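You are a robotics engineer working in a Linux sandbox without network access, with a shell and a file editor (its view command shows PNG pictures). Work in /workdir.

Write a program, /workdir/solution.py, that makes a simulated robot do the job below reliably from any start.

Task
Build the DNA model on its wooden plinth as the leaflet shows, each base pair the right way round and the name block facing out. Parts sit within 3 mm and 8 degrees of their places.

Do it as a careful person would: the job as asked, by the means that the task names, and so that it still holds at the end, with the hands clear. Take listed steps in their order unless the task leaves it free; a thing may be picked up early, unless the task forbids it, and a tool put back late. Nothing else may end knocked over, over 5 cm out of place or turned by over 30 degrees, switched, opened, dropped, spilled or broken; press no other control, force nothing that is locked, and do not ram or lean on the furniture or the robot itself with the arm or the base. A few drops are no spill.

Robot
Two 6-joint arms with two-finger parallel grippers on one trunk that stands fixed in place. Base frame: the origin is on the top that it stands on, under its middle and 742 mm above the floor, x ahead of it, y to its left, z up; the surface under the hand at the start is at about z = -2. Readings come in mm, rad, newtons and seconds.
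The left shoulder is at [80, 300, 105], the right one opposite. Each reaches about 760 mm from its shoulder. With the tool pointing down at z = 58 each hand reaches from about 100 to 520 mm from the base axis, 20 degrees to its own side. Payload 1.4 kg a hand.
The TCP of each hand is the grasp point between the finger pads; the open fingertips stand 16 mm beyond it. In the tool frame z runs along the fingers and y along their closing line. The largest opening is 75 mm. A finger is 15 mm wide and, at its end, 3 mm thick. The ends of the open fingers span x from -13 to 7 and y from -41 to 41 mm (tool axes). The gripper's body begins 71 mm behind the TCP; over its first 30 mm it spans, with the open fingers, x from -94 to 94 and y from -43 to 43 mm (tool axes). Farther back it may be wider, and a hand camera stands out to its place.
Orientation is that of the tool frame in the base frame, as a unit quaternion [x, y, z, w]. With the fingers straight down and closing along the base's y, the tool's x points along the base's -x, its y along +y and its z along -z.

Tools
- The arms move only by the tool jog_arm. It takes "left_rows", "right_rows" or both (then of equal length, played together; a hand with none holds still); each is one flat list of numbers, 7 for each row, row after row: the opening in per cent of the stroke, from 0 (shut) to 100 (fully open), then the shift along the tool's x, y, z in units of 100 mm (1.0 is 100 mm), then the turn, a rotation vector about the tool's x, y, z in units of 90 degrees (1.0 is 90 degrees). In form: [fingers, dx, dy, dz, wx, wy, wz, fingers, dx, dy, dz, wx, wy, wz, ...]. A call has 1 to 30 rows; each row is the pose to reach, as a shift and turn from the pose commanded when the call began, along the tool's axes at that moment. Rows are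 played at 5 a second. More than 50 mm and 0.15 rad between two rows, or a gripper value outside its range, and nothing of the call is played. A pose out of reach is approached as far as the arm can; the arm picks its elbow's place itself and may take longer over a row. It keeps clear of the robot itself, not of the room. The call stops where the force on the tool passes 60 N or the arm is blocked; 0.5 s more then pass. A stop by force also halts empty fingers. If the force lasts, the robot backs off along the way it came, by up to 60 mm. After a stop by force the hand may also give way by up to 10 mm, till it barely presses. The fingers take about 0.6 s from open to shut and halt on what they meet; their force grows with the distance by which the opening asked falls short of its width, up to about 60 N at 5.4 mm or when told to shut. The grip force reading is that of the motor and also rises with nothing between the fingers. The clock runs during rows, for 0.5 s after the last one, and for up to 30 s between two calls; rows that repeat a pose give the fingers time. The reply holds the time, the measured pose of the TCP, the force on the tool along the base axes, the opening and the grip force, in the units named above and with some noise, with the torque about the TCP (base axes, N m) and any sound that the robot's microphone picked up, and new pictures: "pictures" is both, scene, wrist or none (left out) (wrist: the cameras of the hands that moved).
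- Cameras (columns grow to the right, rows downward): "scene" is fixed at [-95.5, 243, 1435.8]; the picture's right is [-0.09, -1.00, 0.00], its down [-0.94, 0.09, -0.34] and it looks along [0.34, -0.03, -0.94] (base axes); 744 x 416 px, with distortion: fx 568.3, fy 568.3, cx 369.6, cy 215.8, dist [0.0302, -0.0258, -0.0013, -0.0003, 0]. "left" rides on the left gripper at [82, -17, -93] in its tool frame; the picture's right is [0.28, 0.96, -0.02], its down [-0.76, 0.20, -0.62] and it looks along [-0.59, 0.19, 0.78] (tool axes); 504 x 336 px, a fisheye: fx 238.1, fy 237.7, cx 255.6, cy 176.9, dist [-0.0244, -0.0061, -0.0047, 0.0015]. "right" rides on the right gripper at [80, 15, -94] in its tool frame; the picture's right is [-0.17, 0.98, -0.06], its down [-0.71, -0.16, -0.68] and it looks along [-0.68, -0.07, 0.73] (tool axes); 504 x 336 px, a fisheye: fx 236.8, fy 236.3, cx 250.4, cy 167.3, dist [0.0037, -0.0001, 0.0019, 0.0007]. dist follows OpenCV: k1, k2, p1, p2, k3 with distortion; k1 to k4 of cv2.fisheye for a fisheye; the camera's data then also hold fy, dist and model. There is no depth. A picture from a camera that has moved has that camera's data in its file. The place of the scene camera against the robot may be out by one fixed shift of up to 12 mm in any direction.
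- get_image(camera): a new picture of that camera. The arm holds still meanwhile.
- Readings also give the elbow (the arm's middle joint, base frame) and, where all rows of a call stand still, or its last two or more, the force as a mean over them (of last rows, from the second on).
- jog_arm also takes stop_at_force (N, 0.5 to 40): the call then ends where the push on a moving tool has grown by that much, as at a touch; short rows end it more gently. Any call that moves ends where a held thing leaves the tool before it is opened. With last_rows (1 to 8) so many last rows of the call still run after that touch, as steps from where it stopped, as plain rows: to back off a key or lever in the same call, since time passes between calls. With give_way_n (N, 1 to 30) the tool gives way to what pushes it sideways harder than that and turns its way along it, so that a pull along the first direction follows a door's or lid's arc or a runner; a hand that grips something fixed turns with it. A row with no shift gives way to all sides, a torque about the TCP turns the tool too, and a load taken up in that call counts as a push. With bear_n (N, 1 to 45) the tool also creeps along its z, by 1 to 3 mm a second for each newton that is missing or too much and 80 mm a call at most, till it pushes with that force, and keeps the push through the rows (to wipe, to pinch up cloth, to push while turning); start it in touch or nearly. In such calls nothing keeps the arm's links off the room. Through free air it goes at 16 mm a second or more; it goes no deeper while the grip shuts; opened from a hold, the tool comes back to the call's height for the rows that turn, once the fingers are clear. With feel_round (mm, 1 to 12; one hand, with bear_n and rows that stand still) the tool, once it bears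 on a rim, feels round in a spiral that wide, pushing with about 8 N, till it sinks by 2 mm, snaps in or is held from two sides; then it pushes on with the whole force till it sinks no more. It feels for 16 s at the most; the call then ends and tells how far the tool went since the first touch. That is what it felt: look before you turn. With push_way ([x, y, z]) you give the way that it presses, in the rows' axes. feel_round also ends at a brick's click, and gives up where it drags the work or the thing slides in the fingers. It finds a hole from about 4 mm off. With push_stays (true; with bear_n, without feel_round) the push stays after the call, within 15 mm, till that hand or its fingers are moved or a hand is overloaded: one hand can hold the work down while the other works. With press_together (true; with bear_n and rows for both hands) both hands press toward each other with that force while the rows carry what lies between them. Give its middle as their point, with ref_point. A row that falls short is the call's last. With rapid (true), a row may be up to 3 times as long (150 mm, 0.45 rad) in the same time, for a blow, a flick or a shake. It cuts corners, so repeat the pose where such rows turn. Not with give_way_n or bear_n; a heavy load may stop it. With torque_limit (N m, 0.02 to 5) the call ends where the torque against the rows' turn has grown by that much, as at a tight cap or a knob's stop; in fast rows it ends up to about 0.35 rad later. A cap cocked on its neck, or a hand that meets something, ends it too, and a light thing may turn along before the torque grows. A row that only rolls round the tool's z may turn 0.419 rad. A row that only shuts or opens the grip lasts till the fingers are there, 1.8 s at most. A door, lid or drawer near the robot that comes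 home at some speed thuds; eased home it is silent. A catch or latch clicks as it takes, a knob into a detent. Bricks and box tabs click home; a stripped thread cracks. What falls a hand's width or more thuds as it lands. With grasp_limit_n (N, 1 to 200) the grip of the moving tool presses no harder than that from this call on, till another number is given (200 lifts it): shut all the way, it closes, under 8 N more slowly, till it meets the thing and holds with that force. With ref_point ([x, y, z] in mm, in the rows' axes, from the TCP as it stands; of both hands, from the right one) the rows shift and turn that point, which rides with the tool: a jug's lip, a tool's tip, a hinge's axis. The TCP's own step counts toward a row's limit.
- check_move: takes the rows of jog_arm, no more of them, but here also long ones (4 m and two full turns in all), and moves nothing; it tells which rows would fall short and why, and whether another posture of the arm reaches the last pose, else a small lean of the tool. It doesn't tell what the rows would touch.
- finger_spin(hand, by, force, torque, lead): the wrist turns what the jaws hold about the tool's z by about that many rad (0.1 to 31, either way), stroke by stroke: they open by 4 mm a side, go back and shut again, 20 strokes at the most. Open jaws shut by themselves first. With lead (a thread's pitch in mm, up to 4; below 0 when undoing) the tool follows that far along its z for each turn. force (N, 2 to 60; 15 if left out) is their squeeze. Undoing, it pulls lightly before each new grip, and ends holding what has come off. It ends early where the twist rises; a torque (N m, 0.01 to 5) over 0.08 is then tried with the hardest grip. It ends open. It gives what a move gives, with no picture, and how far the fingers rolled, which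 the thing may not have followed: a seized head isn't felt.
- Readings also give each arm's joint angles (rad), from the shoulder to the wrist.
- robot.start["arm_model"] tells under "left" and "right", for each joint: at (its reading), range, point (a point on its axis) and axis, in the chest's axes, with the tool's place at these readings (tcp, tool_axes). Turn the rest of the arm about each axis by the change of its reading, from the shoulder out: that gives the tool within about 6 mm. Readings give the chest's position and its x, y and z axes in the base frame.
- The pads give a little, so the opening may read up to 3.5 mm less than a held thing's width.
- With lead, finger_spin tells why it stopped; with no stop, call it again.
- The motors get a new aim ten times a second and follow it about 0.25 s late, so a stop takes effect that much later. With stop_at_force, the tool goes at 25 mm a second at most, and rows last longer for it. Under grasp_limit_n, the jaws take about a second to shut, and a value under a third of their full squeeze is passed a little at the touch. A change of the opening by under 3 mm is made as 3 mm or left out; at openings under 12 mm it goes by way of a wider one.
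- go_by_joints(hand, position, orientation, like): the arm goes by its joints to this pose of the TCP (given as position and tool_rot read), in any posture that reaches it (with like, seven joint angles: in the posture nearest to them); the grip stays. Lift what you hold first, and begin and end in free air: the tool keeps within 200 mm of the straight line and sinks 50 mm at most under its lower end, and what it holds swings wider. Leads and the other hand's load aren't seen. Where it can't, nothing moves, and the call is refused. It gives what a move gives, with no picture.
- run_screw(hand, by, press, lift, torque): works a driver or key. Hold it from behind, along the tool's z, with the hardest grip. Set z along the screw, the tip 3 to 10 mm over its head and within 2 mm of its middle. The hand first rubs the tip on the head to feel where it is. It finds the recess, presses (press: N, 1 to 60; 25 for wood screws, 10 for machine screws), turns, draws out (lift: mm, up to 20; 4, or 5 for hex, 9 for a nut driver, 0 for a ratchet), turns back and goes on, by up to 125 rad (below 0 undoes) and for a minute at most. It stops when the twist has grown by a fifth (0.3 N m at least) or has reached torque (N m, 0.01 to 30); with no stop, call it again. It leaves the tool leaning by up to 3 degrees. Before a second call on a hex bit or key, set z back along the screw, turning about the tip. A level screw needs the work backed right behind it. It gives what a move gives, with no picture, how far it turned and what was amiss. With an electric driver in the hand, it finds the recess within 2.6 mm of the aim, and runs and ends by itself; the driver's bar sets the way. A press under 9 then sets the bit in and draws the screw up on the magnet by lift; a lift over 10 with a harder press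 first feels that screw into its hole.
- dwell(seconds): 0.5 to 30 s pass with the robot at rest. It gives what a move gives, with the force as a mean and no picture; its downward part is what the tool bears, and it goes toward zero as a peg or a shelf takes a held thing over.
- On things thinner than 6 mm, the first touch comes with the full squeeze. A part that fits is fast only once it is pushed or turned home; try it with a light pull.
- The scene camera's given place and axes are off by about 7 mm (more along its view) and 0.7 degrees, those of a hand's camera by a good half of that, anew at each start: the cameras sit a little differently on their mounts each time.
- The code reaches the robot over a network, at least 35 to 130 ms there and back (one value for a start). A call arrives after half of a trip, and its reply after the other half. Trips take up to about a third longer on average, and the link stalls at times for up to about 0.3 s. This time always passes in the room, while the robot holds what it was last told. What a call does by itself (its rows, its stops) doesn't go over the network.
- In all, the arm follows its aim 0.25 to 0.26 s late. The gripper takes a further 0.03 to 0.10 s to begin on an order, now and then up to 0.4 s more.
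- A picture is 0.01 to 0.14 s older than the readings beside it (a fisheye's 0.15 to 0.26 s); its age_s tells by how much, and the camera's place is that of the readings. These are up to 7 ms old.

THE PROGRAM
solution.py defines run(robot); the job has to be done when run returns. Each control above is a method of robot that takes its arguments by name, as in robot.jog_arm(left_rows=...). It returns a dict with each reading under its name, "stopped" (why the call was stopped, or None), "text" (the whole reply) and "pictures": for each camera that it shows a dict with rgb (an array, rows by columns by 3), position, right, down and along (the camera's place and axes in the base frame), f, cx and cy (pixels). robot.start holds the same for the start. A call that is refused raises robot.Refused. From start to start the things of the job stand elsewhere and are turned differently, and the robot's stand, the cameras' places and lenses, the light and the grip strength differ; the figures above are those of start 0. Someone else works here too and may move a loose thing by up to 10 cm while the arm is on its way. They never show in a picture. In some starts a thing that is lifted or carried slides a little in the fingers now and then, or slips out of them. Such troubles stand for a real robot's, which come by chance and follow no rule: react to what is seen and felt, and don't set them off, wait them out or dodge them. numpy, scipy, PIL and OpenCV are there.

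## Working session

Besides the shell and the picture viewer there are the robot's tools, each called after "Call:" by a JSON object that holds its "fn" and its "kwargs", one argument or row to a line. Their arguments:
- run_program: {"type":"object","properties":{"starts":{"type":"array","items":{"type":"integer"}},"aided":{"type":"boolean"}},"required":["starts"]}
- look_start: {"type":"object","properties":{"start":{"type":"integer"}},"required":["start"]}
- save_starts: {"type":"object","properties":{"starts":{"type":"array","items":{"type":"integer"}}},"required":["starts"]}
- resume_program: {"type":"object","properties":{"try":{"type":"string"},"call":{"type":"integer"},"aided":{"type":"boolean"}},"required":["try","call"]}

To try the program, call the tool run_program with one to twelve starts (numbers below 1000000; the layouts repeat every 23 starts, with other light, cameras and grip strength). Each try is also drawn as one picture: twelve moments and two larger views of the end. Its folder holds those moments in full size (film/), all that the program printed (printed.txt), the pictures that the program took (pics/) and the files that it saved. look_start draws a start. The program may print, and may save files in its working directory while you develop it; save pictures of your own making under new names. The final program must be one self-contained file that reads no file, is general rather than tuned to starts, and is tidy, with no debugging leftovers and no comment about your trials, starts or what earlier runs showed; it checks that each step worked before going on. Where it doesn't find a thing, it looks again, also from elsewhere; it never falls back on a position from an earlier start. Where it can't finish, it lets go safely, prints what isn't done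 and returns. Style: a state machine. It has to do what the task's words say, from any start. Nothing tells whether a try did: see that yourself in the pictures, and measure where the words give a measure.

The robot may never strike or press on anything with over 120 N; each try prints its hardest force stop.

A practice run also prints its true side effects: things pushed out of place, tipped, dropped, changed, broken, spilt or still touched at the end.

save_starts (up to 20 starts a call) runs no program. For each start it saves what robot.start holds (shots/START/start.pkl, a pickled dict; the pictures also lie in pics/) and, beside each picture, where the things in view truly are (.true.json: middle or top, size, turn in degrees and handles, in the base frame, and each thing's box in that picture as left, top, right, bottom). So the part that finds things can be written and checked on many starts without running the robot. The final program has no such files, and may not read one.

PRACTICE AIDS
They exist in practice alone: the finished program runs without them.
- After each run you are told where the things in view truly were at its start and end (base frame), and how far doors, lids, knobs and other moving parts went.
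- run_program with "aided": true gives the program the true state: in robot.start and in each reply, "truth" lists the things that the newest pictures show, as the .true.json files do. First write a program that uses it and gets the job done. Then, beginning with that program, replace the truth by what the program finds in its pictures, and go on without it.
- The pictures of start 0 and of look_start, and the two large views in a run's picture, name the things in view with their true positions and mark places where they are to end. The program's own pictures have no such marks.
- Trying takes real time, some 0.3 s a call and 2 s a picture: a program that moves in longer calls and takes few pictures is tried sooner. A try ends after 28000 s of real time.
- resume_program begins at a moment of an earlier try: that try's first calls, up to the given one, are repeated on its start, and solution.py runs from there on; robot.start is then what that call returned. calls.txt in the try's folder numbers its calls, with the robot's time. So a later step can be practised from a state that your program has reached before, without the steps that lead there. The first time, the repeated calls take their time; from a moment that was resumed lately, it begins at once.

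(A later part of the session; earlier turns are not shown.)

```bash
cd /workdir && cat src/f_kinematics.py src/g_arm.py src/h_world.py
```

```text
# ---------------------------------------------------------------------------
# The arms' kinematics
# ---------------------------------------------------------------------------


def about(axis, angles):
    """Rotation matrices about the x, y or z axis (0, 1 or 2), one for each angle."""
    R = np.zeros(np.shape(angles) + (3, 3))
    a, b = (axis + 1) % 3, (axis + 2) % 3
    R[..., axis, axis] = 1.0
    R[..., a, a] = R[..., b, b] = np.cos(angles)
    R[..., b, a], R[..., a, b] = np.sin(angles), -np.sin(angles)
    return R


def poses(R, p):
    T = np.zeros(np.broadcast_shapes(R.shape[:-2], np.shape(p)[:-1]) + (4, 4))
    T[..., :3, :3], T[..., :3, 3], T[..., 3, 3] = R, p, 1.0
    return T


class Kinematics:
    """One arm, with the joints swing, shoulder, elbow, wrist, side and roll.

    All methods take a single posture or pose as well as an array of them.
    """

    AXES = (2, 1, 1, 1, 0, 2)

    def __init__(self, start, side):
        model, moving = start["arm_model"][side], [0, 1, 3, 4, 5, 6]
        chest = np.round(start["chest position"])
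        point, axis = np.array(model["point"])[moving] + chest, np.array(model["axis"])[moving]
        u, _, vt = np.linalg.svd(np.transpose(model["tool_axes"]))
        tool = pose(u @ vt, model["tcp"] + chest)
        centre = point[5] + axis[5] * ((point[4] - point[5]) @ axis[5])
        lengths = np.linalg.norm(np.diff([*point[1:4], centre], axis=0), axis=1)
        self.base = np.r_[point[0, :2], point[1, 2]]
        self.links = np.array([(np.linalg.norm(point[1] - self.base), 0, 0), *np.outer(lengths, UP),
                               (0, 0, 0), -apply(inverse(tool), centre)])
        posture = self.solve(tool)[0]
        sense = np.sign((self.chain(posture)[2] * axis).sum(1))
        travel = np.array(model["range"])[moving] - np.array(model["at"])[moving, None]
        self.low, self.high = np.sort(posture[:, None] + sense[:, None] * travel).T

    def chain(self, q):
        """The tool's pose, a point on each joint's axis, and the axes."""
        R, p, points, axes = np.eye(3), self.base + np.zeros(q.shape[:-1] + (3,)), [], []
        for joint, axis in enumerate(self.AXES):
            R = R @ about(axis, q[..., joint])
            points.append(p)
            axes.append(R[..., axis])
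            p = p + R @ self.links[joint]
        return poses(R, p), np.stack(points, -2), np.stack(axes, -2)

    def tool(self, q):
        return self.chain(q)[0]

    def jacobian(self, q, point):
        """How a point that rides with the tool shifts and turns with each joint."""
        _, points, axes = self.chain(q)
        return np.vstack([np.cross(axes, point - points).T, axes.T])

    def solve(self, T):
        """The posture for a pose of the tool, and by how many mm the arm is too short for it."""
        centre = T[..., :3, 3] - T[..., :3, :3] @ self.links[5] - self.base
        swing = np.arctan2(centre[..., 1], centre[..., 0])
        M = about(2, -swing) @ T[..., :3, :3]
        pitch = np.arctan2(M[..., 0, 2], M[..., 2, 2]) % (2 * np.pi)
        side, roll = -np.arcsin(M[..., 1, 2].clip(-1, 1)), np.arctan2(M[..., 1, 0], M[..., 1, 1])
        upper, fore, wrist = self.links[1:4, 2]
        out = np.hypot(centre[..., 0], centre[..., 1]) - self.links[0, 0] - wrist * np.sin(pitch)
        up = centre[..., 2] - wrist * np.cos(pitch)
        span = np.hypot(out, up)
        elbow = np.arccos(((span ** 2 - upper ** 2 - fore ** 2) / (2 * upper * fore)).clip(-1, 1))
        shoulder = np.arctan2(out, up) - np.arctan2(fore * np.sin(elbow), upper + fore * np.cos(elbow))
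        q = np.stack([swing, shoulder, elbow, pitch - shoulder - elbow, side, roll], -1)
        return q, np.maximum(span - upper - fore, 0.0)

    def slack(self, q):
        """The angle that is left to the nearest joint limit."""
        return np.minimum(q - self.low, self.high - q).min(-1)


# ---------------------------------------------------------------------------
# Driving an arm
# ---------------------------------------------------------------------------

FULL_GAP = 75.0
DOWN = np.diag([-1.0, 1.0, -1.0, 1.0])


class Arm:
    """Keeps one arm's readings and the posture it was last told, and turns postures into rows."""

    # Friction leaves each joint up to this far short of its aim.
    STICKING = np.array([2.5, 4.0, 4.5, 5.0, 2.5, 2.5]) * 1e-3

    def __init__(self, robot, side):
        self.robot, self.side = robot, side
        self.kin = Kinematics(robot.start, side)
        self.note(robot.start)
        self.aim, self.lag, self.opening = self.read, np.zeros(6), FULL_GAP
        self.in_step = False

    def note(self, reply):
        quaternion = reply[self.side + "_tool_rot"]
        self.tool = pose(Rotation.from_quat(quaternion).as_matrix(), reply[self.side + "_position"])
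        self.read = self.kin.solve(self.tool)[0]
        self.gap = reply[self.side + "_finger_gap"]
        self.force = np.array(reply[self.side + "_contact_force"], float)

    def get_in_step(self):
        """Rows count from the commanded pose; only a move to an absolute pose makes it known."""
        for margin in (0.05, 0.15, 0.3):
            posture = self.read.clip(self.kin.low + margin, self.kin.high - margin)
            T = self.kin.tool(posture)
            try:
                reply = self.robot.go_by_joints(
                    hand=self.side, position=T[:3, 3].tolist(),
                    orientation=Rotation.from_matrix(T[:3, :3]).as_quat().tolist())
            except self.robot.Refused:
                continue
            self.note(reply)
            self.in_step = not reply["stopped"]
            self.aim = posture if self.in_step else self.read
            return

    def paced(self, postures, stride):
        """The way through the postures, in rows of at most stride mm that start and end gently."""
        corners = np.vstack([self.aim, postures])
        shares = np.linspace(0, 1, 9)[1:, None, None]
        fine = corners[:-1] + shares * np.diff(corners, axis=0)
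        fine = np.vstack([self.aim, fine.transpose(1, 0, 2).reshape(-1, 6)])
        T = self.kin.tool(fine)
        step = np.maximum(np.linalg.norm(np.diff(T[:, :3, 3], axis=0), axis=1),
                          200 * np.linalg.norm(np.diff(T[:, :3, :3], axis=0), axis=(1, 2)))
        gone = np.r_[0.0, np.cumsum(step + 1e-9)]
        for count in itertools.count(1):
            speeds = np.minimum(np.arange(1, count + 1), np.arange(count, 0, -1)).clip(0, 3) / 3
            if speeds.sum() * stride >= gone[-1]:
                break
        marks = np.cumsum(speeds) / speeds.sum() * gone[-1]
        return list(np.transpose([np.interp(marks, gone, joint) for joint in fine.T]))

    def rows(self, postures, openings):
        """The rows for jog_arm; the arm is taken to have been told them."""
        back, rows = inverse(self.kin.tool(self.aim)), []
        for posture, opening in zip(postures, openings):
            twist = to_twist(back @ self.kin.tool(posture))
            rows += [100 * opening / FULL_GAP, *twist[:3] / 100, *twist[3:] / (90 * DEG)]
            self.lag = (self.lag + posture - self.aim).clip(-self.STICKING, self.STICKING)
            self.aim, self.opening = posture, opening
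        return [float(value) for value in rows]


def play(scripts, look=False):
    """Plays a list of (posture, opening) on each arm at once, and returns the last reply."""
    length = max(len(script) for script in scripts.values())
    for first in range(0, length, 30):
        call = {"pictures": "wrist"} if look and first + 30 >= length else {}
        for arm, script in scripts.items():
            piece = (script + script[-1:] * length)[first:min(first + 30, length)]
            call[arm.side + "_rows"] = arm.rows(*zip(*piece))
        reply = arm.robot.jog_arm(**call)
        for arm in scripts:
            arm.note(reply)
            if reply["stopped"]:
                arm.aim, arm.in_step = arm.read, False
        if reply["stopped"]:
            break
    return reply


# ---------------------------------------------------------------------------
# What is believed about the parts and about the arms' errors
# ---------------------------------------------------------------------------


def spread(mm, degrees):
    """Standard deviations of a twist."""
    return np.r_[np.broadcast_to(mm, 3), np.broadcast_to(degrees, 3) * DEG]


LYING_ANYWHERE = spread((30, 30, 0.1), (0.1, 0.1, 20))


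class Belief:
    """One Kalman filter over all that is estimated; each member owns a slice of its state."""

    def __init__(self):
        self.covariance, self.members = np.zeros((0, 0)), []

    def add(self, member, deviations):
        count = len(self.covariance)
        member.slot = np.arange(count, count + len(deviations))
        self.covariance = np.pad(self.covariance, (0, len(deviations)))
        self.members.append(member)
        self.loosen(member, deviations)

    def remove(self, member):
        self.members.remove(member)
        self.covariance = np.delete(np.delete(self.covariance, member.slot, 0), member.slot, 1)
        for other in self.members:
            other.slot = other.slot - len(member.slot) * (other.slot > member.slot[0])

    def loosen(self, member, deviations):
        self.covariance[member.slot, member.slot] += np.square(deviations)

    def forget(self, member, deviations):
        self.covariance[member.slot] = self.covariance[:, member.slot] = 0.0
        self.loosen(member, deviations)

    def absorb(self, predict, measured, information, pull=0.0):
        """Takes in a measured pose; predict gives the expected one and its Jacobian."""
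        done = np.zeros(len(self.covariance))
        for _ in range(3):
            expected, jacobian = predict()
            cross = self.covariance @ jacobian.T
            gain = cross @ np.linalg.inv(np.eye(6) + information @ jacobian @ cross)
            surprise = to_twist(inverse(expected) @ measured) + jacobian @ done
            step = gain @ (pull + information @ surprise) - done
            for member in self.members:
                member.correct(step[member.slot])
            done += step
        self.covariance -= gain @ information @ cross.T
        self.covariance = (self.covariance + self.covariance.T) / 2


class Numbers:
    """Plain estimated numbers."""

    def __init__(self, belief, values, deviations):
        self.values = np.array(values, float)
        belief.add(self, deviations)

    def correct(self, step):
        self.values += step


class Frame:
    """An estimated pose relative to a parent frame."""

    def __init__(self, belief, parent, local, deviations):
        self.belief, self.parent, self.local = belief, parent, local
        self.slide = np.eye(4)
        belief.add(self, deviations)

    def correct(self, step):
        self.local = self.local @ from_twist(step)

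    def pose(self):
        return (self.parent.pose() if self.parent else np.eye(4)) @ self.slide @ self.local

    def jacobian(self):
        """How the frame's twist, about the base's origin and axes, depends on the state."""
        jacobian = self.parent.jacobian() if self.parent else np.zeros((6, len(self.belief.covariance)))
        jacobian[:, self.slot] = adjoint(self.pose())
        return jacobian

    def located(self):
        """The pose, and how a twist about the frame's own axes depends on the state."""
        return self.pose(), adjoint(inverse(self.pose())) @ self.jacobian()

    def put(self, parent, local, deviations):
        self.parent, self.local = parent, local
        self.belief.forget(self, deviations)


class Linkage(Numbers):
    """An arm's true end: its joints read with offsets, have backlash and sag under load."""

    def __init__(self, belief, kin):
        self.kin = kin
        self.foot = Frame(belief, None, shift(*kin.base), spread((12, 6, 5), (0.4, 1, 0.4)))
        offsets, sag = (0.4, 0.6, 0.6, 3, 2, 2), (0, 0.4, 0.3, 0.6, 0, 0)
        backlash = (0.15, 0.05, 0.05, 0.05, 0.05, 0.05)
        super().__init__(belief, np.zeros(18), np.array(offsets + backlash + sag) * DEG)
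        self.read, self.heading = np.zeros(6), np.zeros(6)

    def _levers(self, read):
        points = self.kin.chain(read)[1][..., :2]
        reach = np.linalg.norm(points[..., 4:5, :] - points, axis=-1)
        return reach * (0, 1 / 400, 1 / 250, 1 / 74, 0, 0)

    def errors(self, read, heading=0.0):
        """What has to be added to the joints' readings."""
        offsets, backlash, sag = self.values.reshape(3, 6)
        return offsets + backlash * heading + sag * self._levers(read)

    def mounting(self):
        return self.foot.pose() @ shift(*-self.kin.base)

    def pose(self):
        return self.mounting() @ self.kin.tool(self.read + self.errors(self.read, self.heading))

    def jacobian(self):
        by_joint = self.kin.jacobian(self.read + self.errors(self.read, self.heading), np.zeros(3))
        jacobian = self.foot.jacobian()
        by_joint = adjoint(self.mounting()) @ by_joint
        jacobian[:, self.slot] = np.hstack([by_joint, by_joint * self.heading,
                                            by_joint * self._levers(self.read)])
        return jacobian


class Hand:
    """Where an arm's jaws, fingers and camera truly are."""

    WOBBLE = spread(0.45, 0.13)

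    def __init__(self, belief, arm, start_picture):
        self.belief, self.arm = belief, arm
        self.linkage = Linkage(belief, arm.kin)
        self.flange = Frame(belief, self.linkage, np.eye(4), spread(1.5, 0.7))
        self.jaws = Frame(belief, self.flange, np.eye(4), self.WOBBLE)
        mount = inverse(arm.tool) @ start_picture.read_pose
        self.camera = Frame(belief, self.jaws, mount, spread(4, 0.35))
        self.fingers = [Frame(belief, self.jaws, np.eye(4), spread(0.25, 0.25)) for _ in FINGERS]
        for finger, side in zip(self.fingers, FINGERS):
            finger.shape, finger.sightings = FINGERS[side], 0
        # Whatever the joints' errors, the TCP is read to some millimetres in front of the arm.
        ahead = shift(*arm.kin.base) @ shift(340) @ DOWN
        self.linkage.read = arm.kin.solve(ahead)[0]
        belief.absorb(self.flange.located, ahead, np.diag(spread(3, 90) ** -2))
        self.rest = self.overview(np.sign(arm.kin.base[1]) * 50, 170, 160, 4)
        self.bound_for, self.white = None, np.full(3, 170.0)
        self.follow()

    def overview(self, bearing, radius, height, lean):
        """A posture that holds the hand high over the table; the angles are in degrees."""
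        kin = self.arm.kin
        T = shift(*kin.base[:2]) @ turn(z=bearing * DEG) @ shift(radius, 0, height) @ turn(y=-lean * DEG)
        return kin.solve(T @ DOWN)[0].clip(kin.low + 0.04, kin.high - 0.04)

    def follow(self):
        """Takes over the arm's latest readings."""
        self.linkage.read, self.linkage.heading = self.arm.read, self.arm.lag / Arm.STICKING
        self.jaws.put(self.flange, np.eye(4), self.WOBBLE)
        for finger, side in zip(self.fingers, FINGERS):
            finger.slide = shift(y=side * self.arm.gap / 2)

    def posture_for(self, T):
        """The readings at which the jaws have these poses, and the slack to the arm's limits."""
        kin = self.arm.kin
        true, short = kin.solve(inverse(self.linkage.mounting()) @ T @ inverse(self.flange.local))
        read = true - self.linkage.errors(true - self.linkage.errors(true))
        return read, np.minimum(kin.slack(read), read[..., 2] - 0.15 - short / 100)

    def reach(self, places, grips):
        """Postures for gripping things at these places, and how far they must lean to be in reach."""
        places, grips = (T[..., None, :, :] for T in np.broadcast_arrays(places, grips))
        leans = np.array(sorted(np.r_[-10:-4:2, -4:6:0.5, 6:26:2], key=abs)) * DEG
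        swing = about(2, self.arm.kin.solve(places @ grips)[0][..., 0])
        R = swing @ about(1, -leans) @ swing.swapaxes(-1, -2) @ places[..., :3, :3]
        postures, slack = self.posture_for(poses(R, places[..., :3, 3]) @ grips)
        first = np.minimum(slack, 0.03).argmax(-1)
        postures = np.take_along_axis(postures, first[..., None, None], -2)[..., 0, :]
        return postures, np.where(slack.max(-1) >= 0.03, np.abs(leans[first]), np.inf)

    def chain(self, read):
        """The jaws' poses and the joints' places and axes at these readings."""
        T, points, axes = self.arm.kin.chain(read + self.linkage.errors(read))
        mounting = self.linkage.mounting()
        return mounting @ T @ self.flange.local, apply(mounting, points), axes


class Part(Frame):
    """One piece of the kit."""

    def __init__(self, belief, kind, parent, local):
        super().__init__(belief, parent, local, LYING_ANYWHERE)
        self.kind, self.shape, self.sightings, self.relays = kind, kind.shape, 0, 0
        self.built_in, self.front_known = False, kind is not BLOCK


class World:
    """The table, the parts found so far and the hands."""

    def __init__(self, arms, start):
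        self.belief = Belief()
        self.scale = Numbers(self.belief, [1.0], [0.05])
        self.table = Frame(self.belief, None, shift(z=-4), spread((0, 0, 5), 0))
        self.hands = [Hand(self.belief, arm, Picture(start["pictures"][arm.side])) for arm in arms]
        self.parts, self.leaflet, self.handled = [], None, None
        self.on_table = [(0.0, 0.0)]
        cells = np.mgrid[30:720:30, -840:841:30].reshape(2, -1).T
        self.cells = cells[self.is_open(cells)]
        self.curiosity = np.ones(len(self.cells))

    @property
    def size(self):
        return self.scale.values[0]

    @property
    def floor(self):
        return self.table.local[2, 3]

    @property
    def plinth(self):
        return next(iter(self.loose(PLINTH)), None)

    def loose(self, kind):
        return [part for part in self.parts if part.kind is kind and not part.built_in]

    def load_of(self, hand):
        return next((part for part in self.parts if part.parent is hand.jaws), None)

    def is_open(self, places):
        """Whether a part could lie at these places (x, y): near an arm, but not in its foot."""
        reach = cdist(places, [hand.arm.kin.base[:2] for hand in self.hands]).min(1)
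        return (reach > 85) & (reach < 720) & (np.linalg.norm(places, axis=1) > 80)

    def add(self, kind, T):
        local = shift(*T[:2, 3]) @ turn(z=yaw_of(T))
        self.on_table += list(apply(local, kind.shape.beads(40)[:, :3])[:, :2])
        if kind is PLINTH and self.plinth:
            self.plinth.put(self.table, local, LYING_ANYWHERE)
            return self.plinth
        self.parts.append(Part(self.belief, kind, self.table, local))
        return self.parts[-1]

    def lose(self, part):
        """Forgets a part that is not where it was; it is most likely near there."""
        self.curiosity += 5 * np.exp(-((self.cells - part.pose()[:2, 3]) ** 2).sum(1) / 130 ** 2)
        self.parts.remove(part)
        self.belief.remove(part)
        if part is self.handled:
            self.handled = None
```

```bash
cd /workdir && cat src/i_look.py src/j_leaflet.py
```

```text
# ---------------------------------------------------------------------------
# Bringing the belief up to date with a picture
# ---------------------------------------------------------------------------

SLID = spread(3, 5)


class Look:
    """Fits what is known to one picture, finds what is new in it and drops what has gone."""

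    FARTHEST = 520.0

    def __init__(self, world, hand, data):
        self.world, self.hand, self.belief = world, hand, world.belief
        self.picture = Picture(data)
        hand.white = self.picture.balance(hand.camera.pose(), hand.white)
        self.masks = self.picture.colour_masks()
        self.fits, self.misfits = {}, {}
        for finger in hand.fingers:
            if finger.sightings < 8 and hand.arm.gap > 30:
                self.track(finger)
        self.track_parts(3.0)
        for kind in KINDS:
            for guess in self.guesses(kind):
                self.discover(kind, guess)
        self.track_parts(8.0)
        for part in [part for part in self.misfits if part in world.parts and self.is_gone(part)]:
            world.lose(part)
        self.read, self.seen_scene = hand.arm.read, self.scene()[1]

    def camera(self):
        """Where the picture was taken from, by all that is known now."""
        return self.hand.chain(self.read)[0] @ self.hand.camera.local

    def sample(self, places):
        """How well each of a grid of places is seen past the known bodies, and its colour."""
        grid = np.indices(self.picture.size // 4).T * 4 + 2
        hidden = trace(self.seen_scene, self.picture.rays(grid.reshape(-1, 2)))[1] >= 0
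        free = self.picture.inside(grid) & ~hidden.reshape(grid.shape[:2])
        free = cv2.erode(free.astype(np.float32), np.ones((3, 3), np.uint8))
        seen = apply(inverse(self.camera()), places).astype(np.float32)
        pixels = self.picture.pixels(seen).astype(np.float32)
        weight = cv2.remap(free, pixels / 4 - 0.5, None, cv2.INTER_NEAREST)
        return weight * np.minimum(1.0, 400 / np.linalg.norm(seen, axis=-1)) ** 2, self.picture.sample(pixels)

    def size_of(self, body):
        return 1.0 if body in self.hand.fingers else self.world.size

    def scene(self):
        """The bodies that may show, and their entries for tracing."""
        back = inverse(self.hand.camera.pose())
        bodies = self.hand.fingers + self.world.parts
        return bodies, [(body.shape, back @ body.pose(), self.size_of(body)) for body in bodies]

    def expect(self, body, size, local=np.eye(4)):
        """The pose in the camera at which a model of that size covers the body, and its Jacobian."""
        place = body.pose() @ local
        T = inverse(self.hand.camera.pose()) @ place
        jacobian = adjoint(inverse(place)) @ (body.jacobian() - self.hand.camera.jacobian())
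        if body not in self.hand.fingers:
            T[:3, 3] *= size / self.world.size
            jacobian[:3] *= size / self.world.size
            jacobian[:3, self.world.scale.slot[0]] = -T[:3, 3] @ T[:3, :3] / self.world.size
        return T, jacobian

    def doubt(self, body, local=np.eye(4)):
        T, jacobian = self.expect(body, self.size_of(body), local)
        return T, jacobian @ self.belief.covariance @ jacobian.T

    def blur(self, T, covariance):
        """By how many pixels a body's expected place in the picture may be off."""
        sight = unit(T[:3, 3] @ T[:3, :3])
        across = np.trace(covariance[:3, :3]) - sight @ covariance[:3, :3] @ sight
        mm = np.sqrt(across / 2 + 600 * np.trace(covariance[3:, 3:]))
        return mm * self.picture.focal[0] / np.linalg.norm(T[:3, 3])

    def take(self, body, fit):
        self.belief.absorb(lambda: self.expect(body, fit.size), fit.pose, fit.information, fit.pull)
        self.fits[body] = fit
        body.sightings += 1

    def track(self, body):
        T, covariance = self.doubt(body)
        bodies, scene = self.scene()
        setting = self.picture, scene, bodies.index(body), self.hand.camera.pose()[2, :3]
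        fit = Fit(*setting, covariance, hunt=self.blur(T, covariance) > 2.0)
        least = 0.7 if body.parent is self.world.table and body.kind.patches else 0.55
        if body is self.world.handled:
            slid = Fit(*setting, covariance + np.diag(SLID ** 2), hunt=True)
            if slid.quality > max(fit.quality + 0.06, least):
                self.belief.loosen(body, SLID)
                fit, covariance = slid, covariance + np.diag(SLID ** 2)
        drift = to_twist(inverse(T) @ fit.pose)
        if fit.quality >= least and drift @ np.linalg.solve(covariance, drift) < 40:
            self.take(body, fit)
        else:
            self.misfits[body] = fit

    def track_parts(self, most_blur):
        eye = self.hand.camera.pose()[:3, 3]
        for part in sorted(self.world.parts, key=lambda p: np.linalg.norm(p.pose()[:3, 3] - eye)):
            T, covariance = self.doubt(part)
            if (part not in self.fits and np.linalg.norm(T[:3, 3]) < self.FARTHEST
                    and self.picture.inside(self.picture.pixels(T[:3, 3]), -20)
                    and (part is self.world.handled or self.blur(T, covariance) < most_blur)):
                self.track(part)

    def is_gone(self, part):
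        """Whether bare table shows where a loose part should be."""
        if part in self.fits or part.parent is not self.world.table or part.kind is PLINTH:
            return False
        if part.kind is BLOCK:
            return self.misfits[part].count > 110 and self.misfits[part].quality < 0.35
        bodies, scene = self.scene()
        seen = apply(scene[bodies.index(part)][1], part.shape.spots * self.world.size)
        pixels = self.picture.pixels(seen)
        shown = self.picture.inside(pixels) & (trace(scene, unit(seen))[1] == bodies.index(part))
        column, row = pixels[shown].round().astype(int).T
        return shown.mean() > 0.5 and self.masks[TABLE][row, column].mean() > 0.65

    def agreement(self, shape, poses_in_camera):
        """For each pose, the share of the shape's spots that the picture shows in their colour."""
        seen = shape.spots * self.world.size @ poses_in_camera[:, :3, :3].transpose(0, 2, 1)
        pixels = self.picture.pixels(seen + poses_in_camera[:, None, :3, 3])
        column, row = pixels.round().astype(int).clip(0, self.picture.size - 1).transpose(2, 0, 1)
        shares = [self.masks[material][row, column][:, shape.spot_materials == material].mean(1)
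                  for material in np.unique(shape.spot_materials)]
        return np.mean(shares, axis=0)

    def guesses(self, kind):
        """For each patch of colour that no known body explains, poses of a part that would."""
        for material, anchor, least_area, most_area in kind.patches:
            mask = cv2.morphologyEx(self.masks[material].astype(np.uint8), cv2.MORPH_OPEN,
                                    np.ones((3, 3), np.uint8))
            count, numbers, stats, middles = cv2.connectedComponentsWithStats(mask)
            for number in 1 + np.argsort(-stats[1:, cv2.CC_STAT_AREA]):
                camera, size = self.hand.camera.pose(), self.world.size
                ray = camera[:3, :3] @ self.picture.rays(middles[number])
                far = (self.world.floor + anchor[2] * size - camera[2, 3]) / ray[2]
                area = stats[number, cv2.CC_STAT_AREA] * (far / self.picture.focal[0]) ** 2
                if not (0 < far < self.FARTHEST and ray[2] < -0.3 and least_area < area < most_area
                        and self.world.is_open([(camera[:3, 3] + far * ray)[:2]])[0]):
                    continue
                pixels = np.argwhere(numbers == number)[:, ::-1]
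                rays = self.picture.rays(pixels[::1 + len(pixels) // 40])
                bodies, scene = self.scene()
                known = [entry for body, entry in zip(bodies, scene)
                         if body in self.fits or body.parent is not self.world.table]
                if np.mean(trace(known, rays)[1] >= 0) > 0.4:
                    continue
                turns = about(2, np.arange(0, 360, 4) * DEG)
                options = poses(turns, camera[:3, 3] + far * ray - turns @ anchor * size)
                shares = self.agreement(kind.shape, inverse(camera) @ options)
                if shares.max() > 0.4:
                    best = options[sum(np.roll(shares, k) for k in range(-2, 3)).argmax()]
                    yield [best @ turn(z=k * np.pi / 2) for k in range(4 if kind is PLINTH else 1)]

    def fit_new(self, kind, guess):
        T, covariance = self.doubt(self.world.table, inverse(self.world.table.pose()) @ guess)
        sight = unit(T[:3, 3] @ T[:3, :3])
        mm, degrees = {PLINTH: (10, 8), CAP: (3, 0.1)}.get(kind, (3, 4))
        loose = np.diag(spread((mm, mm, 0.3), (0.2, 0.2, degrees)) ** 2)
        loose[3:5, 3:5] += covariance[3:5, 3:5]
        loose[:3, :3] += np.outer(sight, sight) * covariance[2, 2] / sight[2] ** 2
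        scene = [entry for body, entry in zip(*self.scene())
                 if body in self.fits or body.parent is not self.world.table]
        return Fit(self.picture, scene + [(kind.shape, T, self.world.size)], len(scene),
                   self.hand.camera.pose()[2, :3], loose, hunt=True)

    def discover(self, kind, guesses):
        fit = max((self.fit_new(kind, guess) for guess in guesses), key=lambda f: f.quality)
        if fit.quality < 0.8 or fit.count < 20:
            return
        options = []
        for part in self.world.loose(kind):
            T, jacobian = self.expect(part, fit.size)
            yaw = yaw_of(inverse(T) @ fit.pose)
            turned = fit.turned(wrap(yaw, kind.symmetry) - yaw)
            drift = to_twist(inverse(T) @ turned.pose)
            covariance = jacobian @ self.belief.covariance @ jacobian.T + turned.covariance
            options.append((drift @ np.linalg.solve(covariance, drift), np.linalg.norm(drift[:3]),
                            part, turned))
        if options and min(options, key=lambda o: o[0])[0] < 40:
            _, _, part, turned = min(options, key=lambda o: o[0])
            if part not in self.fits:
                self.take(part, turned)
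            return
        for _, distance, part, _ in options:
            if distance < 25:
                if part in self.fits:
                    return
                if kind is not PLINTH:
                    self.world.lose(part)
        self.take(self.world.add(kind, self.hand.camera.pose() @ fit.pose), fit)


# ---------------------------------------------------------------------------
# What takes several pictures to find: the leaflet's board and the pale name block
# ---------------------------------------------------------------------------

BOARD_LEAN = 30 * DEG
BOARD = Shape([(np.array(rectangle(0, 190, -200, 200, 0) + rectangle(143, 150, -200, 200, 250)), WHITE)])
# Its coloured drawings, to the left of its middle and up its slope.
DRAWINGS = np.array([(152, 216), (74, 209), (-2, 206), (-75, 202), (-150, 198), (154, 117), (78, 115),
                     (2, 115), (-75, 114), (-151, 112), (157, 29), (78, 25), (-16, 36), (-131, 48)])


def colourfulness(rgb):
    return (5.3 - 6 * rgb.min(-1) / np.maximum(rgb.max(-1), 0.05)).clip(0, 1)


def find_leaflet(world, looks):
    """The board's pose and size that put colour on its drawings and none beside them."""
    side = np.r_[DRAWINGS[:, 0], DRAWINGS[:, 0] + 39, DRAWINGS[:, 0] - 39]
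    slope = np.tile(DRAWINGS[:, 1], 3)
    probes = np.c_[slope * np.sin(BOARD_LEAN), side, slope * np.cos(BOARD_LEAN)]
    weights = np.repeat([1.0, -0.5, -0.5], len(DRAWINGS)) / len(DRAWINGS)
    corner, cell, counts = np.array([300, -620, world.floor]), 8.0, np.array([80, 155, 30])
    cells = corner + cell * np.indices(counts).reshape(3, counts[0], -1).transpose(1, 2, 0)
    colour, views = 0.0, 1.0
    for look in looks:
        seen, rgb = look.sample(cells)
        colour, views = colour + seen * colourfulness(rgb), views + seen
    colour = (colour / views).reshape(counts)

    chance = np.random.default_rng(0)
    guesses = chance.uniform((380, -400, -0.45, 0.9), (700, 400, 0.45, 1.2), (60000, 4))
    for reach in (8, 5, 3, 0):
        T = poses(about(2, guesses[:, 2]), np.c_[guesses[:, :2], np.full(len(guesses), corner[2])])
        places = (apply(T, probes * guesses[:, 3, None, None]) - corner) / cell
        scores = map_coordinates(colour, places.transpose(2, 0, 1), order=1) @ weights
        best = np.argsort(-scores)[:60]
        found = (T[best[0]], guesses[best[0], 3], scores[best[0]])
        guesses = np.repeat(guesses[best], 50, axis=0)
        guesses += chance.normal(size=guesses.shape) * reach * (1, 1, 0.005, 0.004)
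    return found


def block_guesses(world, looks):
    """The places where edges like those of the name block's top show best, and how well."""
    cell, size = 1.5, world.size
    corner = np.array([0, -850, world.floor + BLOCK.shape.high[2] * size])
    cells = corner + cell * np.indices((480, 1130, 1))[..., 0].transpose(1, 2, 0)
    edges, views = np.zeros(cells.shape[:2], complex), np.full(cells.shape[:2], 0.7)
    for look in looks:
        middle = (look.camera()[:2, 3] - corner[:2]) / cell
        near = tuple(slice(max(int(m - 340), 0), int(m + 340)) for m in middle)
        seen, rgb = look.sample(cells[near])
        shade = np.log(cv2.GaussianBlur(rgb.mean(2), (0, 0), 0.7).clip(0.05))
        slope = cv2.Sobel(shade, -1, 0, 1) / 8 + 1j * cv2.Sobel(shade, -1, 1, 0) / 8
        pale = cv2.erode((1 - colourfulness(rgb)) * (shade > -1.4), np.ones((5, 5), np.uint8))
        edges[near] += seen * pale * slope ** 2 / (np.abs(slope) ** 2 + 0.05 ** 2)
        views[near] += seen
    edges /= views
    half = BLOCK.shape.high[:2] * size
    offsets = cell * (np.indices((65, 65)).transpose(1, 2, 0) - 32)
    best, best_yaw = np.zeros(views.shape), np.zeros(views.shape)
    for yaw in np.arange(0, 180, 4) * DEG:
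        outside, score = np.abs(offsets @ about(2, yaw)[:2, :2]) - half, 1.0
        along = (edges * np.exp(-2j * yaw)).real.astype(np.float32)
        for axis, evidence in enumerate((along, -along)):
            line = np.exp(-(outside[..., axis] / 1.5) ** 2)
            edge = line * (outside[..., 1 - axis] < -1)
            blank = line * (np.abs(outside[..., 1 - axis] - 9) < 4) + 0.1 * (outside.max(2) < -4.5)
            shown = cv2.filter2D(evidence.clip(0), -1, edge / edge.sum() - blank / blank.sum())
            score = score * np.sqrt(shown.clip(0))
        best, best_yaw = np.maximum(best, score), np.where(score > best, yaw, best_yaw)
    best *= world.is_open(cells[..., :2].reshape(-1, 2)).reshape(best.shape)
    for _ in range(6):
        peak = np.unravel_index(best.argmax(), best.shape)
        yield shift(*cells[peak][:2], world.floor) @ turn(z=best_yaw[peak]), best[peak]
        best[np.linalg.norm(cells - cells[peak], axis=2) < 14] = 0.0


def find_block(world, looks, ruled_out):
    """The name block's pose, or None."""
    found, best = None, 0.035
    loose = np.diag(spread((1.5, 1.5, 0.5), (0.2, 0.2, 2)) ** 2)
    for guess, score in block_guesses(world, looks):
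        if any(np.linalg.norm(guess[:2, 3] - place) < 8 for place in ruled_out):
            continue
        fits = [Fit(look.picture, [(BLOCK.shape, inverse(look.camera()) @ guess, world.size), *look.seen_scene],
                    0, look.camera()[2, :3], loose) for look in looks]
        score *= sum((fit.quality - 0.4) * fit.count for fit in fits) / (30 + sum(fit.count for fit in fits))
        DEBUG("block guess", guess[:2, 3], score)
        if score > best:
            found, best = guess, score
    return found


def lettering(look, block):
    """The long side (-1 or 1) that the block turns to the camera, and how dark its middle is."""
    T = inverse(look.hand.camera.pose()) @ block.pose()
    side = np.sign(inverse(T)[1, 3])
    x, z = np.meshgrid(np.arange(-31, 32.0), np.arange(8, 15.0))
    face = np.stack([x, np.full(x.shape, side * BLOCK.shape.high[1]), z], -1) * look.world.size
    shade = look.picture.sample(look.picture.pixels(apply(T, face))).mean(2)
    return side, 1 - shade[np.abs(x) < 13].mean() / shade[np.abs(x) > 21].mean()
```

```bash
cd /workdir && cat src/k_room.py src/l_plan.py
```

```text
# ---------------------------------------------------------------------------
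# Room to move
# ---------------------------------------------------------------------------


def string(start, end, radius, count):
    """Balls (x, y, z, radius) from one point to another; the points may be arrays of points."""
    shares = np.linspace(0, 1, count)[:, None]
    points = np.asarray(start, float)[..., None, :] * (1 - shares) + np.asarray(end)[..., None, :] * shares
    return np.concatenate([points, np.full(points.shape[:-1] + (1,), float(radius))], -1)


MAST = Shape([(lathe((62, 0), (62, 75), (45, 150), (45, 600)), BLACK)])
ARM_FOOT = Shape([(box(-45, 45, -105, 105, 0, 22), BLACK), (lathe((52, 0), (58, 135)), BLACK)])
WHOLE_HELIX = Shape([(lathe((66, PLINTH_HUB), (66, 235)), PURPLE)])
GRIPPER_BODY = np.vstack([string((x, -33, -80), (x, 33, -80), 19, 4) for x in (-14, -34, -54, -74)]
                         + [string((-44, 0, -110), (-44, 0, -166), 38, 3)])


def hand_beads(hand, gap, spacing):
    """Balls that cover the gripper and its camera, in the jaws' frame."""
    camera = hand.camera.local[:3, 3]
    return np.vstack([GRIPPER_BODY, string((-10, 0, -118), camera - 12 * UP, 14, 5),
                      np.r_[camera + (6, 0, -10), 25]]
                     + [FINGERS[side].beads(spacing) + (0, side * gap / 2, 0, 0) for side in FINGERS])


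def carried(T, beads):
    radii = np.broadcast_to(beads[:, 3:], T.shape[:-2] + (len(beads), 1))
    return np.concatenate([apply(T, beads[:, :3]), radii], -1)


def arm_beads(hand, postures, riders):
    """Balls that cover the arm in each posture, with those that ride on its jaws."""
    T, points, axes = hand.chain(postures)
    _, shoulder, elbow, wrist, centre, _ = np.moveaxis(points, -2, 0)
    along = unit(wrist - elbow)
    crook = elbow + 14 * along + 58 * np.cross(along, axes[..., 2, :])
    return np.concatenate([string(0.35 * shoulder + 0.65 * elbow, elbow, 50, 4), string(crook, wrist, 44, 9),
                           string(wrist, centre - 45 * axes[..., 4, :], 40, 3), carried(T, riders)], -2)


class Room:
    """All that one hand has to keep clear of."""

    def __init__(self, world, hand, ignore=None, other_at_rest=False, model_built=False):
        self.hand, self.floor = hand, world.floor
        self.things = [(part.shape, part.pose(), world.size) for part in world.parts
                       if part is not ignore and part.parent is not hand.jaws]
        self.things += [(MAST, np.eye(4), 1.0)]
        self.things += [(ARM_FOOT, shift(*each.arm.kin.base[:2]), 1.0) for each in world.hands]
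        if world.leaflet:
            self.things.append((BOARD, world.leaflet[0] @ shift(-10), world.leaflet[1]))
        if model_built and world.plinth:
            self.things.append((WHOLE_HELIX, world.plinth.pose(), world.size))
        other = next(each for each in world.hands if each is not hand)
        self.other = arm_beads(other, other.rest if other_at_rest else other.arm.read,
                               hand_beads(other, other.arm.gap, 40))

    def clearance(self, beads, enough):
        """For each row of balls, the least gap to any thing, up to what is enough."""
        least = np.full(len(beads), float(enough))
        rows, flat = np.repeat(np.arange(len(beads)), beads.shape[1]), beads.reshape(-1, 4)
        low, high = (flat[:, :3] - flat[:, 3:]).min(0), (flat[:, :3] + flat[:, 3:]).max(0)
        for shape, T, size in self.things:
            if np.linalg.norm(T[:3, 3] - T[:3, 3].clip(low, high)) > shape.reach * size + enough:
                continue
            local = apply(inverse(T), flat[:, :3]) / size
            outside = np.linalg.norm(local - local.clip(shape.low, shape.high), axis=1)
            near = np.flatnonzero(outside * size - flat[:, 3] < least[rows])
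            if len(near):
                gaps = np.maximum(shape.distance(local[near]), outside[near] - 1e3 * (outside[near] == 0))
                np.minimum.at(least, rows[near], gaps * size - flat[near, 3])
        gaps = (cdist(flat[:, :3], self.other[:, :3]) - self.other[:, 3]).min(1) - flat[:, 3]
        return np.minimum(least, gaps.reshape(beads.shape[:2]).min(1) - 25)

    def headroom(self, beads):
        return (beads[..., 2] - beads[..., 3]).min(-1) - self.floor

    def route(self, goal, riders, margin=14.0):
        """Postures that lead the arm to the goal clear of everything, or None."""
        hand, kin = self.hand, self.hand.arm.kin
        ends = np.array([hand.arm.aim, goal])
        A, B = hand.chain(ends)[0]
        start, end = (np.r_[np.arctan2(*(T[1::-1, 3] - kin.base[1::-1])),
                            np.linalg.norm(T[:2, 3] - kin.base[:2]), T[2, 3], share]
                      for share, T in enumerate((A, B)))
        change = B[:3, :3] @ A[:3, :3].T
        by_joints = np.diff(ends[:, 0] - ends[:, 5])[0]
        yaw = np.arctan2(change[1, 0] - change[0, 1], change[0, 0] + change[1, 1])
        yaw = by_joints + wrap(yaw - by_joints)
        tilt = rotation_vector(about(2, -yaw) @ change)

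        def room(postures):
            beads = arm_beads(hand, postures, riders)
            return np.minimum(self.clearance(beads, margin), self.headroom(beads))

        at_ends = room(ends) - 1.0
        for corners, lengths in self._detours(start, end, 100 * (abs(yaw) + np.linalg.norm(tilt))):
            gone = np.r_[0, np.cumsum(lengths)]
            marks = np.union1d(gone, np.arange(0, gone[-1], 12.0))
            bearing, radius, z, share = (np.interp(marks, gone, column) for column in corners.T)
            R = about(2, yaw * share) @ Rotation.from_rotvec(np.outer(share, tilt)).as_matrix() @ A[:3, :3]
            p = np.c_[kin.base[0] + radius * np.cos(bearing), kin.base[1] + radius * np.sin(bearing), z]
            postures = hand.posture_for(poses(R, p))[0]
            postures = postures.clip(np.minimum(kin.low + 0.04, ends.min(0)),
                                     np.maximum(kin.high - 0.04, ends.max(0)))
            if np.abs(np.diff(postures, axis=0)).max() > 0.4 or postures[:, 2].min() < 0.1:
                continue
            needed = np.minimum(at_ends[0] + 0.3 * marks, at_ends[1] + 0.3 * (gone[-1] - marks))
            needed = np.minimum(needed, margin - 1.0)
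            if all((room(postures[k::4]) >= needed[k::4]).all() for k in (2, 0, 1, 3) if k < len(marks)):
                return [*postures[1:-1], goal]
        return None

    @staticmethod
    def _detours(start, end, turn_length, count=600):
        """Ways through two corners (bearing, radius, height, share of the turn), short ones first."""
        chance = np.random.default_rng(0)
        shares = np.sort(chance.uniform(-0.3, 1.3, (count, 2)).clip(0, 1))[..., None]
        vias = start + shares * (end - start)
        boldness = np.linspace(0, 1, count)[:, None]
        vias[..., 0] += boldness * chance.normal(0, 0.15, (count, 2))
        vias[..., 1] += boldness * (chance.normal(-40, 150, (count, 1)) + chance.normal(0, 40, (count, 2)))
        vias[..., 2] += boldness * (chance.exponential(130, (count, 1)) + chance.normal(0, 40, (count, 2)))
        vias[..., 3] += boldness * chance.normal(0, 0.6, (count, 2))
        vias = vias.clip((-2.2, 90, 0, 0), (2.2, 620, 400, 1))
        corners = np.concatenate([np.tile(start, (count, 1, 1)), vias, np.tile(end, (count, 1, 1))], 1)
        steps = np.diff(corners, axis=1) * (1, 1, 1, turn_length)
        steps[..., 0] *= (corners[:, 1:, 1] + corners[:, :-1, 1]) / 2
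        lengths = np.linalg.norm(steps, axis=2) + 1e-3
        heights = (corners[:, 1:, 2] + corners[:, :-1, 2]) / 2
        order = np.argsort((lengths * (1 + heights / 200)).sum(1))
        return zip(corners[order], lengths[order])


# ---------------------------------------------------------------------------
# Choosing the part, the hand and the grip
# ---------------------------------------------------------------------------

LEANS = np.arange(-45, 46, 5) * DEG
JAW_PLAY = 13.0
PICK_HOVER, SEAT_HOVER = 34.0, 18.0


def grips_of(kind, size):
    """The jaws' poses on a part, for each of its turns and each lean about the closing line."""
    turns = about(2, np.array(list(kind.grips))[:, None] * DEG)
    grips = poses(turns @ DOWN[:3, :3] @ about(1, LEANS), np.zeros(3)) @ shift(z=-12)
    lowest = apply(grips, FINGERS[1].corners[:8])[..., 2].min(-1)
    grips[..., 2, 3] += kind.tip_height * size - lowest
    return grips


def sized(T, size):
    return pose(T, T[:3, 3] * size)


def seat_of(world, step):
    """Where a step's part has to go, on the model as it truly stands."""
    if step.under is None:
        return world.plinth.pose() @ sized(step.place, world.size)
    return step.under.part.pose() @ sized(inverse(step.under.place) @ step.place, world.size)


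class Move:
    """A hand takes a part with a grip, to a step's seat or else to a spot on the table."""

    def __init__(self, hand, part, grip, width, twin_turn, step=None, spot=None):
        self.hand, self.part, self.grip, self.width = hand, part, grip, width
        self.twin_turn, self.step, self.spot = twin_turn, step, spot
        self.attempts = 0


class Planner:
    """Weighs the ways to get on with a step. Costs are arrays over a part's grips."""

    RELAY_COST = 5.0

    def __init__(self, world):
        self.world = world

    def costs(self, hand, kind, place, rise, hover, **room):
        """What it costs to have the open jaws on a part at a place, from rise up to hover above it."""
        size, room = self.world.size, Room(self.world, hand, other_at_rest=True, **room)
        places = np.array([shift(z=z) @ place for z in (2.0, rise, hover)])[:, None, None]
        postures, leans = hand.reach(places, grips_of(kind, size))
        costs = (leans[1] / (2 * DEG)) ** 2 + (leans[2] / (15 * DEG)) ** 2 + (LEANS / (35 * DEG)) ** 2
        costs += 0.2 * postures[1, ..., 5] ** 2 + 2 * (1.1 - postures[1, ..., 2]).clip(0)
        costs[leans[:2].max(0) > 10 * DEG] = np.inf
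        for row, width in enumerate(kind.grips.values()):
            able = np.flatnonzero(costs[row] < np.inf)
            if len(able):
                beads = arm_beads(hand, postures[::2, row, able].reshape(-1, 6),
                                  hand_beads(hand, width * size + JAW_PLAY, 7))
                beads[..., 3] += 5 * (beads[..., 3] > 0)
                gap = room.clearance(beads, 7).reshape(2, -1).min(0)
                blocked = (gap < 1.5) | (room.headroom(beads[:len(able)]) < 1.0)
                costs[row, able] += np.where(blocked, np.inf, (7 - gap) / 3)
        return costs

    def pick_costs(self, hand, part, place=None, **room):
        place = part.pose() if place is None else place
        return self.costs(hand, part.kind, place, 0.0, PICK_HOVER, ignore=part, **room)

    @staticmethod
    def twins(kind):
        """By how many of its grips' turns a part may be turned without it mattering."""
        turns = np.array(list(kind.grips)) * DEG
        return [0] if kind is BLOCK else np.flatnonzero(np.abs(wrap(turns, kind.symmetry)) < 0.01)

    def join(self, hand, part, pick, put, **goal):
        """The cost and the move for the best grip, given the costs at its two ends."""
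        kind, twins = part.kind, self.twins(part.kind)
        costs = np.array([pick + np.roll(put, twin, axis=0) for twin in twins])
        twin, row, lean = np.unravel_index(costs.argmin(), costs.shape)
        width = list(kind.grips.values())[row] * self.world.size
        return costs.min(), Move(hand, part, grips_of(kind, self.world.size)[row, lean], width,
                                 list(kind.grips)[twins[twin]] * DEG, **goal)

    def hemmed_in(self):
        """The loose parts that no hand could take once the helix stands."""
        world = self.world
        return [part for part in world.parts if part.parent is world.table and part.kind.grips
                and not any(self.pick_costs(hand, part, model_built=True).min() < 6 for hand in world.hands)]

    def spots(self, part, hands):
        """Free poses for a part on the table, the best for these hands first."""
        world = self.world
        edges = ConvexHull(world.on_table).equations
        places = np.mgrid[120:560:20, -700:701:20].reshape(2, -1).T
        reach = cdist(places, [hand.arm.kin.base[:2] for hand in hands])
        fit = (((places @ edges[:, :2].T + edges[:, 2]).max(1) < -10) & (np.abs(reach - 350) < 190).all(1)
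               & (np.linalg.norm(places - world.plinth.pose()[:2, 3], axis=1) > 140))
        places, yaws = np.c_[places[fit], np.full(fit.sum(), world.floor)], np.arange(0, 360, 30) * DEG
        spots = poses(about(2, yaws), places[:, None]).reshape(-1, 4, 4)
        beads = np.vstack([part.shape.beads(14) * world.size, (0, 0, 8, 22)])
        gap = Room(world, hands[0], part, other_at_rest=True).clearance(carried(spots, beads), 25)
        costs = np.repeat((((reach[fit] - 350) / 100) ** 2).sum(1), len(yaws)) - gap / 5
        costs += np.linalg.norm(spots[:, :3, 3] - part.pose()[:3, 3], axis=1) / 300
        costs += np.random.default_rng(part.relays).exponential(1.5, len(costs))
        return [spots[k] for k in np.argsort(costs) if gap[k] > 8]

    def relay(self, part, picks, seats):
        """The best move to a spot from which the part can be taken on; picks and seats are by hand."""
        options = [(np.inf, None)]
        routes = sorted(((picks[a].min() + seats[b].min(), a, b) for a in picks for b in seats),
                        key=lambda route: route[0])
        for least, first, second in routes:
            if least + 1 >= min(option[0] for option in options):
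                break
            for count, spot in enumerate(self.spots(part, (first, second))[:120]):
                onward = self.pick_costs(second, part, spot, model_built=True)
                cost, move = self.join(first, part, picks[first], self.pick_costs(first, part, spot), spot=spot)
                options.append((cost + self.join(second, part, onward, seats[second])[0], move))
                if min(option[0] for option in options) < least + 0.5 + count / 6:
                    break
        return min(options, key=lambda option: option[0])

    def refuge(self, hand, part):
        """A spot where a hand can stand the part that it holds."""
        room, fingers = Room(self.world, hand), hand_beads(hand, hand.arm.gap + JAW_PLAY, 7)
        for spot in self.spots(part, [hand])[:400]:
            postures, leans = hand.reach(np.array([spot, shift(z=PICK_HOVER) @ spot]), inverse(part.local))
            if leans.max() < 4 * DEG and room.clearance(arm_beads(hand, postures, fingers), 6).min() > 5:
                return spot
        raise Setback("there is no free spot for the %s" % part.kind.name)

    def clear_away(self, part):
        picks = {hand: self.pick_costs(hand, part) for hand in self.world.hands}
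        return self.relay(part, picks, {hand: np.zeros_like(picks[hand]) for hand in picks})[1]

    def supply(self, step, parts):
        """The best move of one of the parts to the step's seat, or toward it; or None."""
        world, seat = self.world, seat_of(self.world, step)
        entry = step.entry * world.size
        seats = {hand: self.costs(hand, step.kind, seat, entry - 2, entry + SEAT_HOVER) for hand in world.hands}
        picks = {part: {hand: self.pick_costs(hand, part) for hand in world.hands} for part in parts}
        for part, hand in itertools.product(parts, world.hands):
            picks[part][hand] += np.linalg.norm((part.pose() - seat)[:2, 3]) / 300 + 2 / (1 + part.sightings)
        best = min((self.join(hand, part, picks[part][hand], seats[hand], step=step)
                    for part in parts for hand in world.hands), key=lambda option: option[0])
        ideal = min(costs.min() for costs in seats.values())
        for part in sorted(parts, key=lambda part: min(costs.min() for costs in picks[part].values())):
            surcharge = self.RELAY_COST * (1 + 3 * part.relays)
            if ideal + min(costs.min() for costs in picks[part].values()) + surcharge + 2 < best[0]:
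                cost, move = self.relay(part, picks[part], seats)
                if cost + surcharge < best[0]:
                    DEBUG("relay cost", cost, "direct", best[0], "ideal", ideal)
                    return move
        DEBUG("direct cost", best[0], "ideal", ideal)
        return best[1] if best[0] < np.inf else None
```

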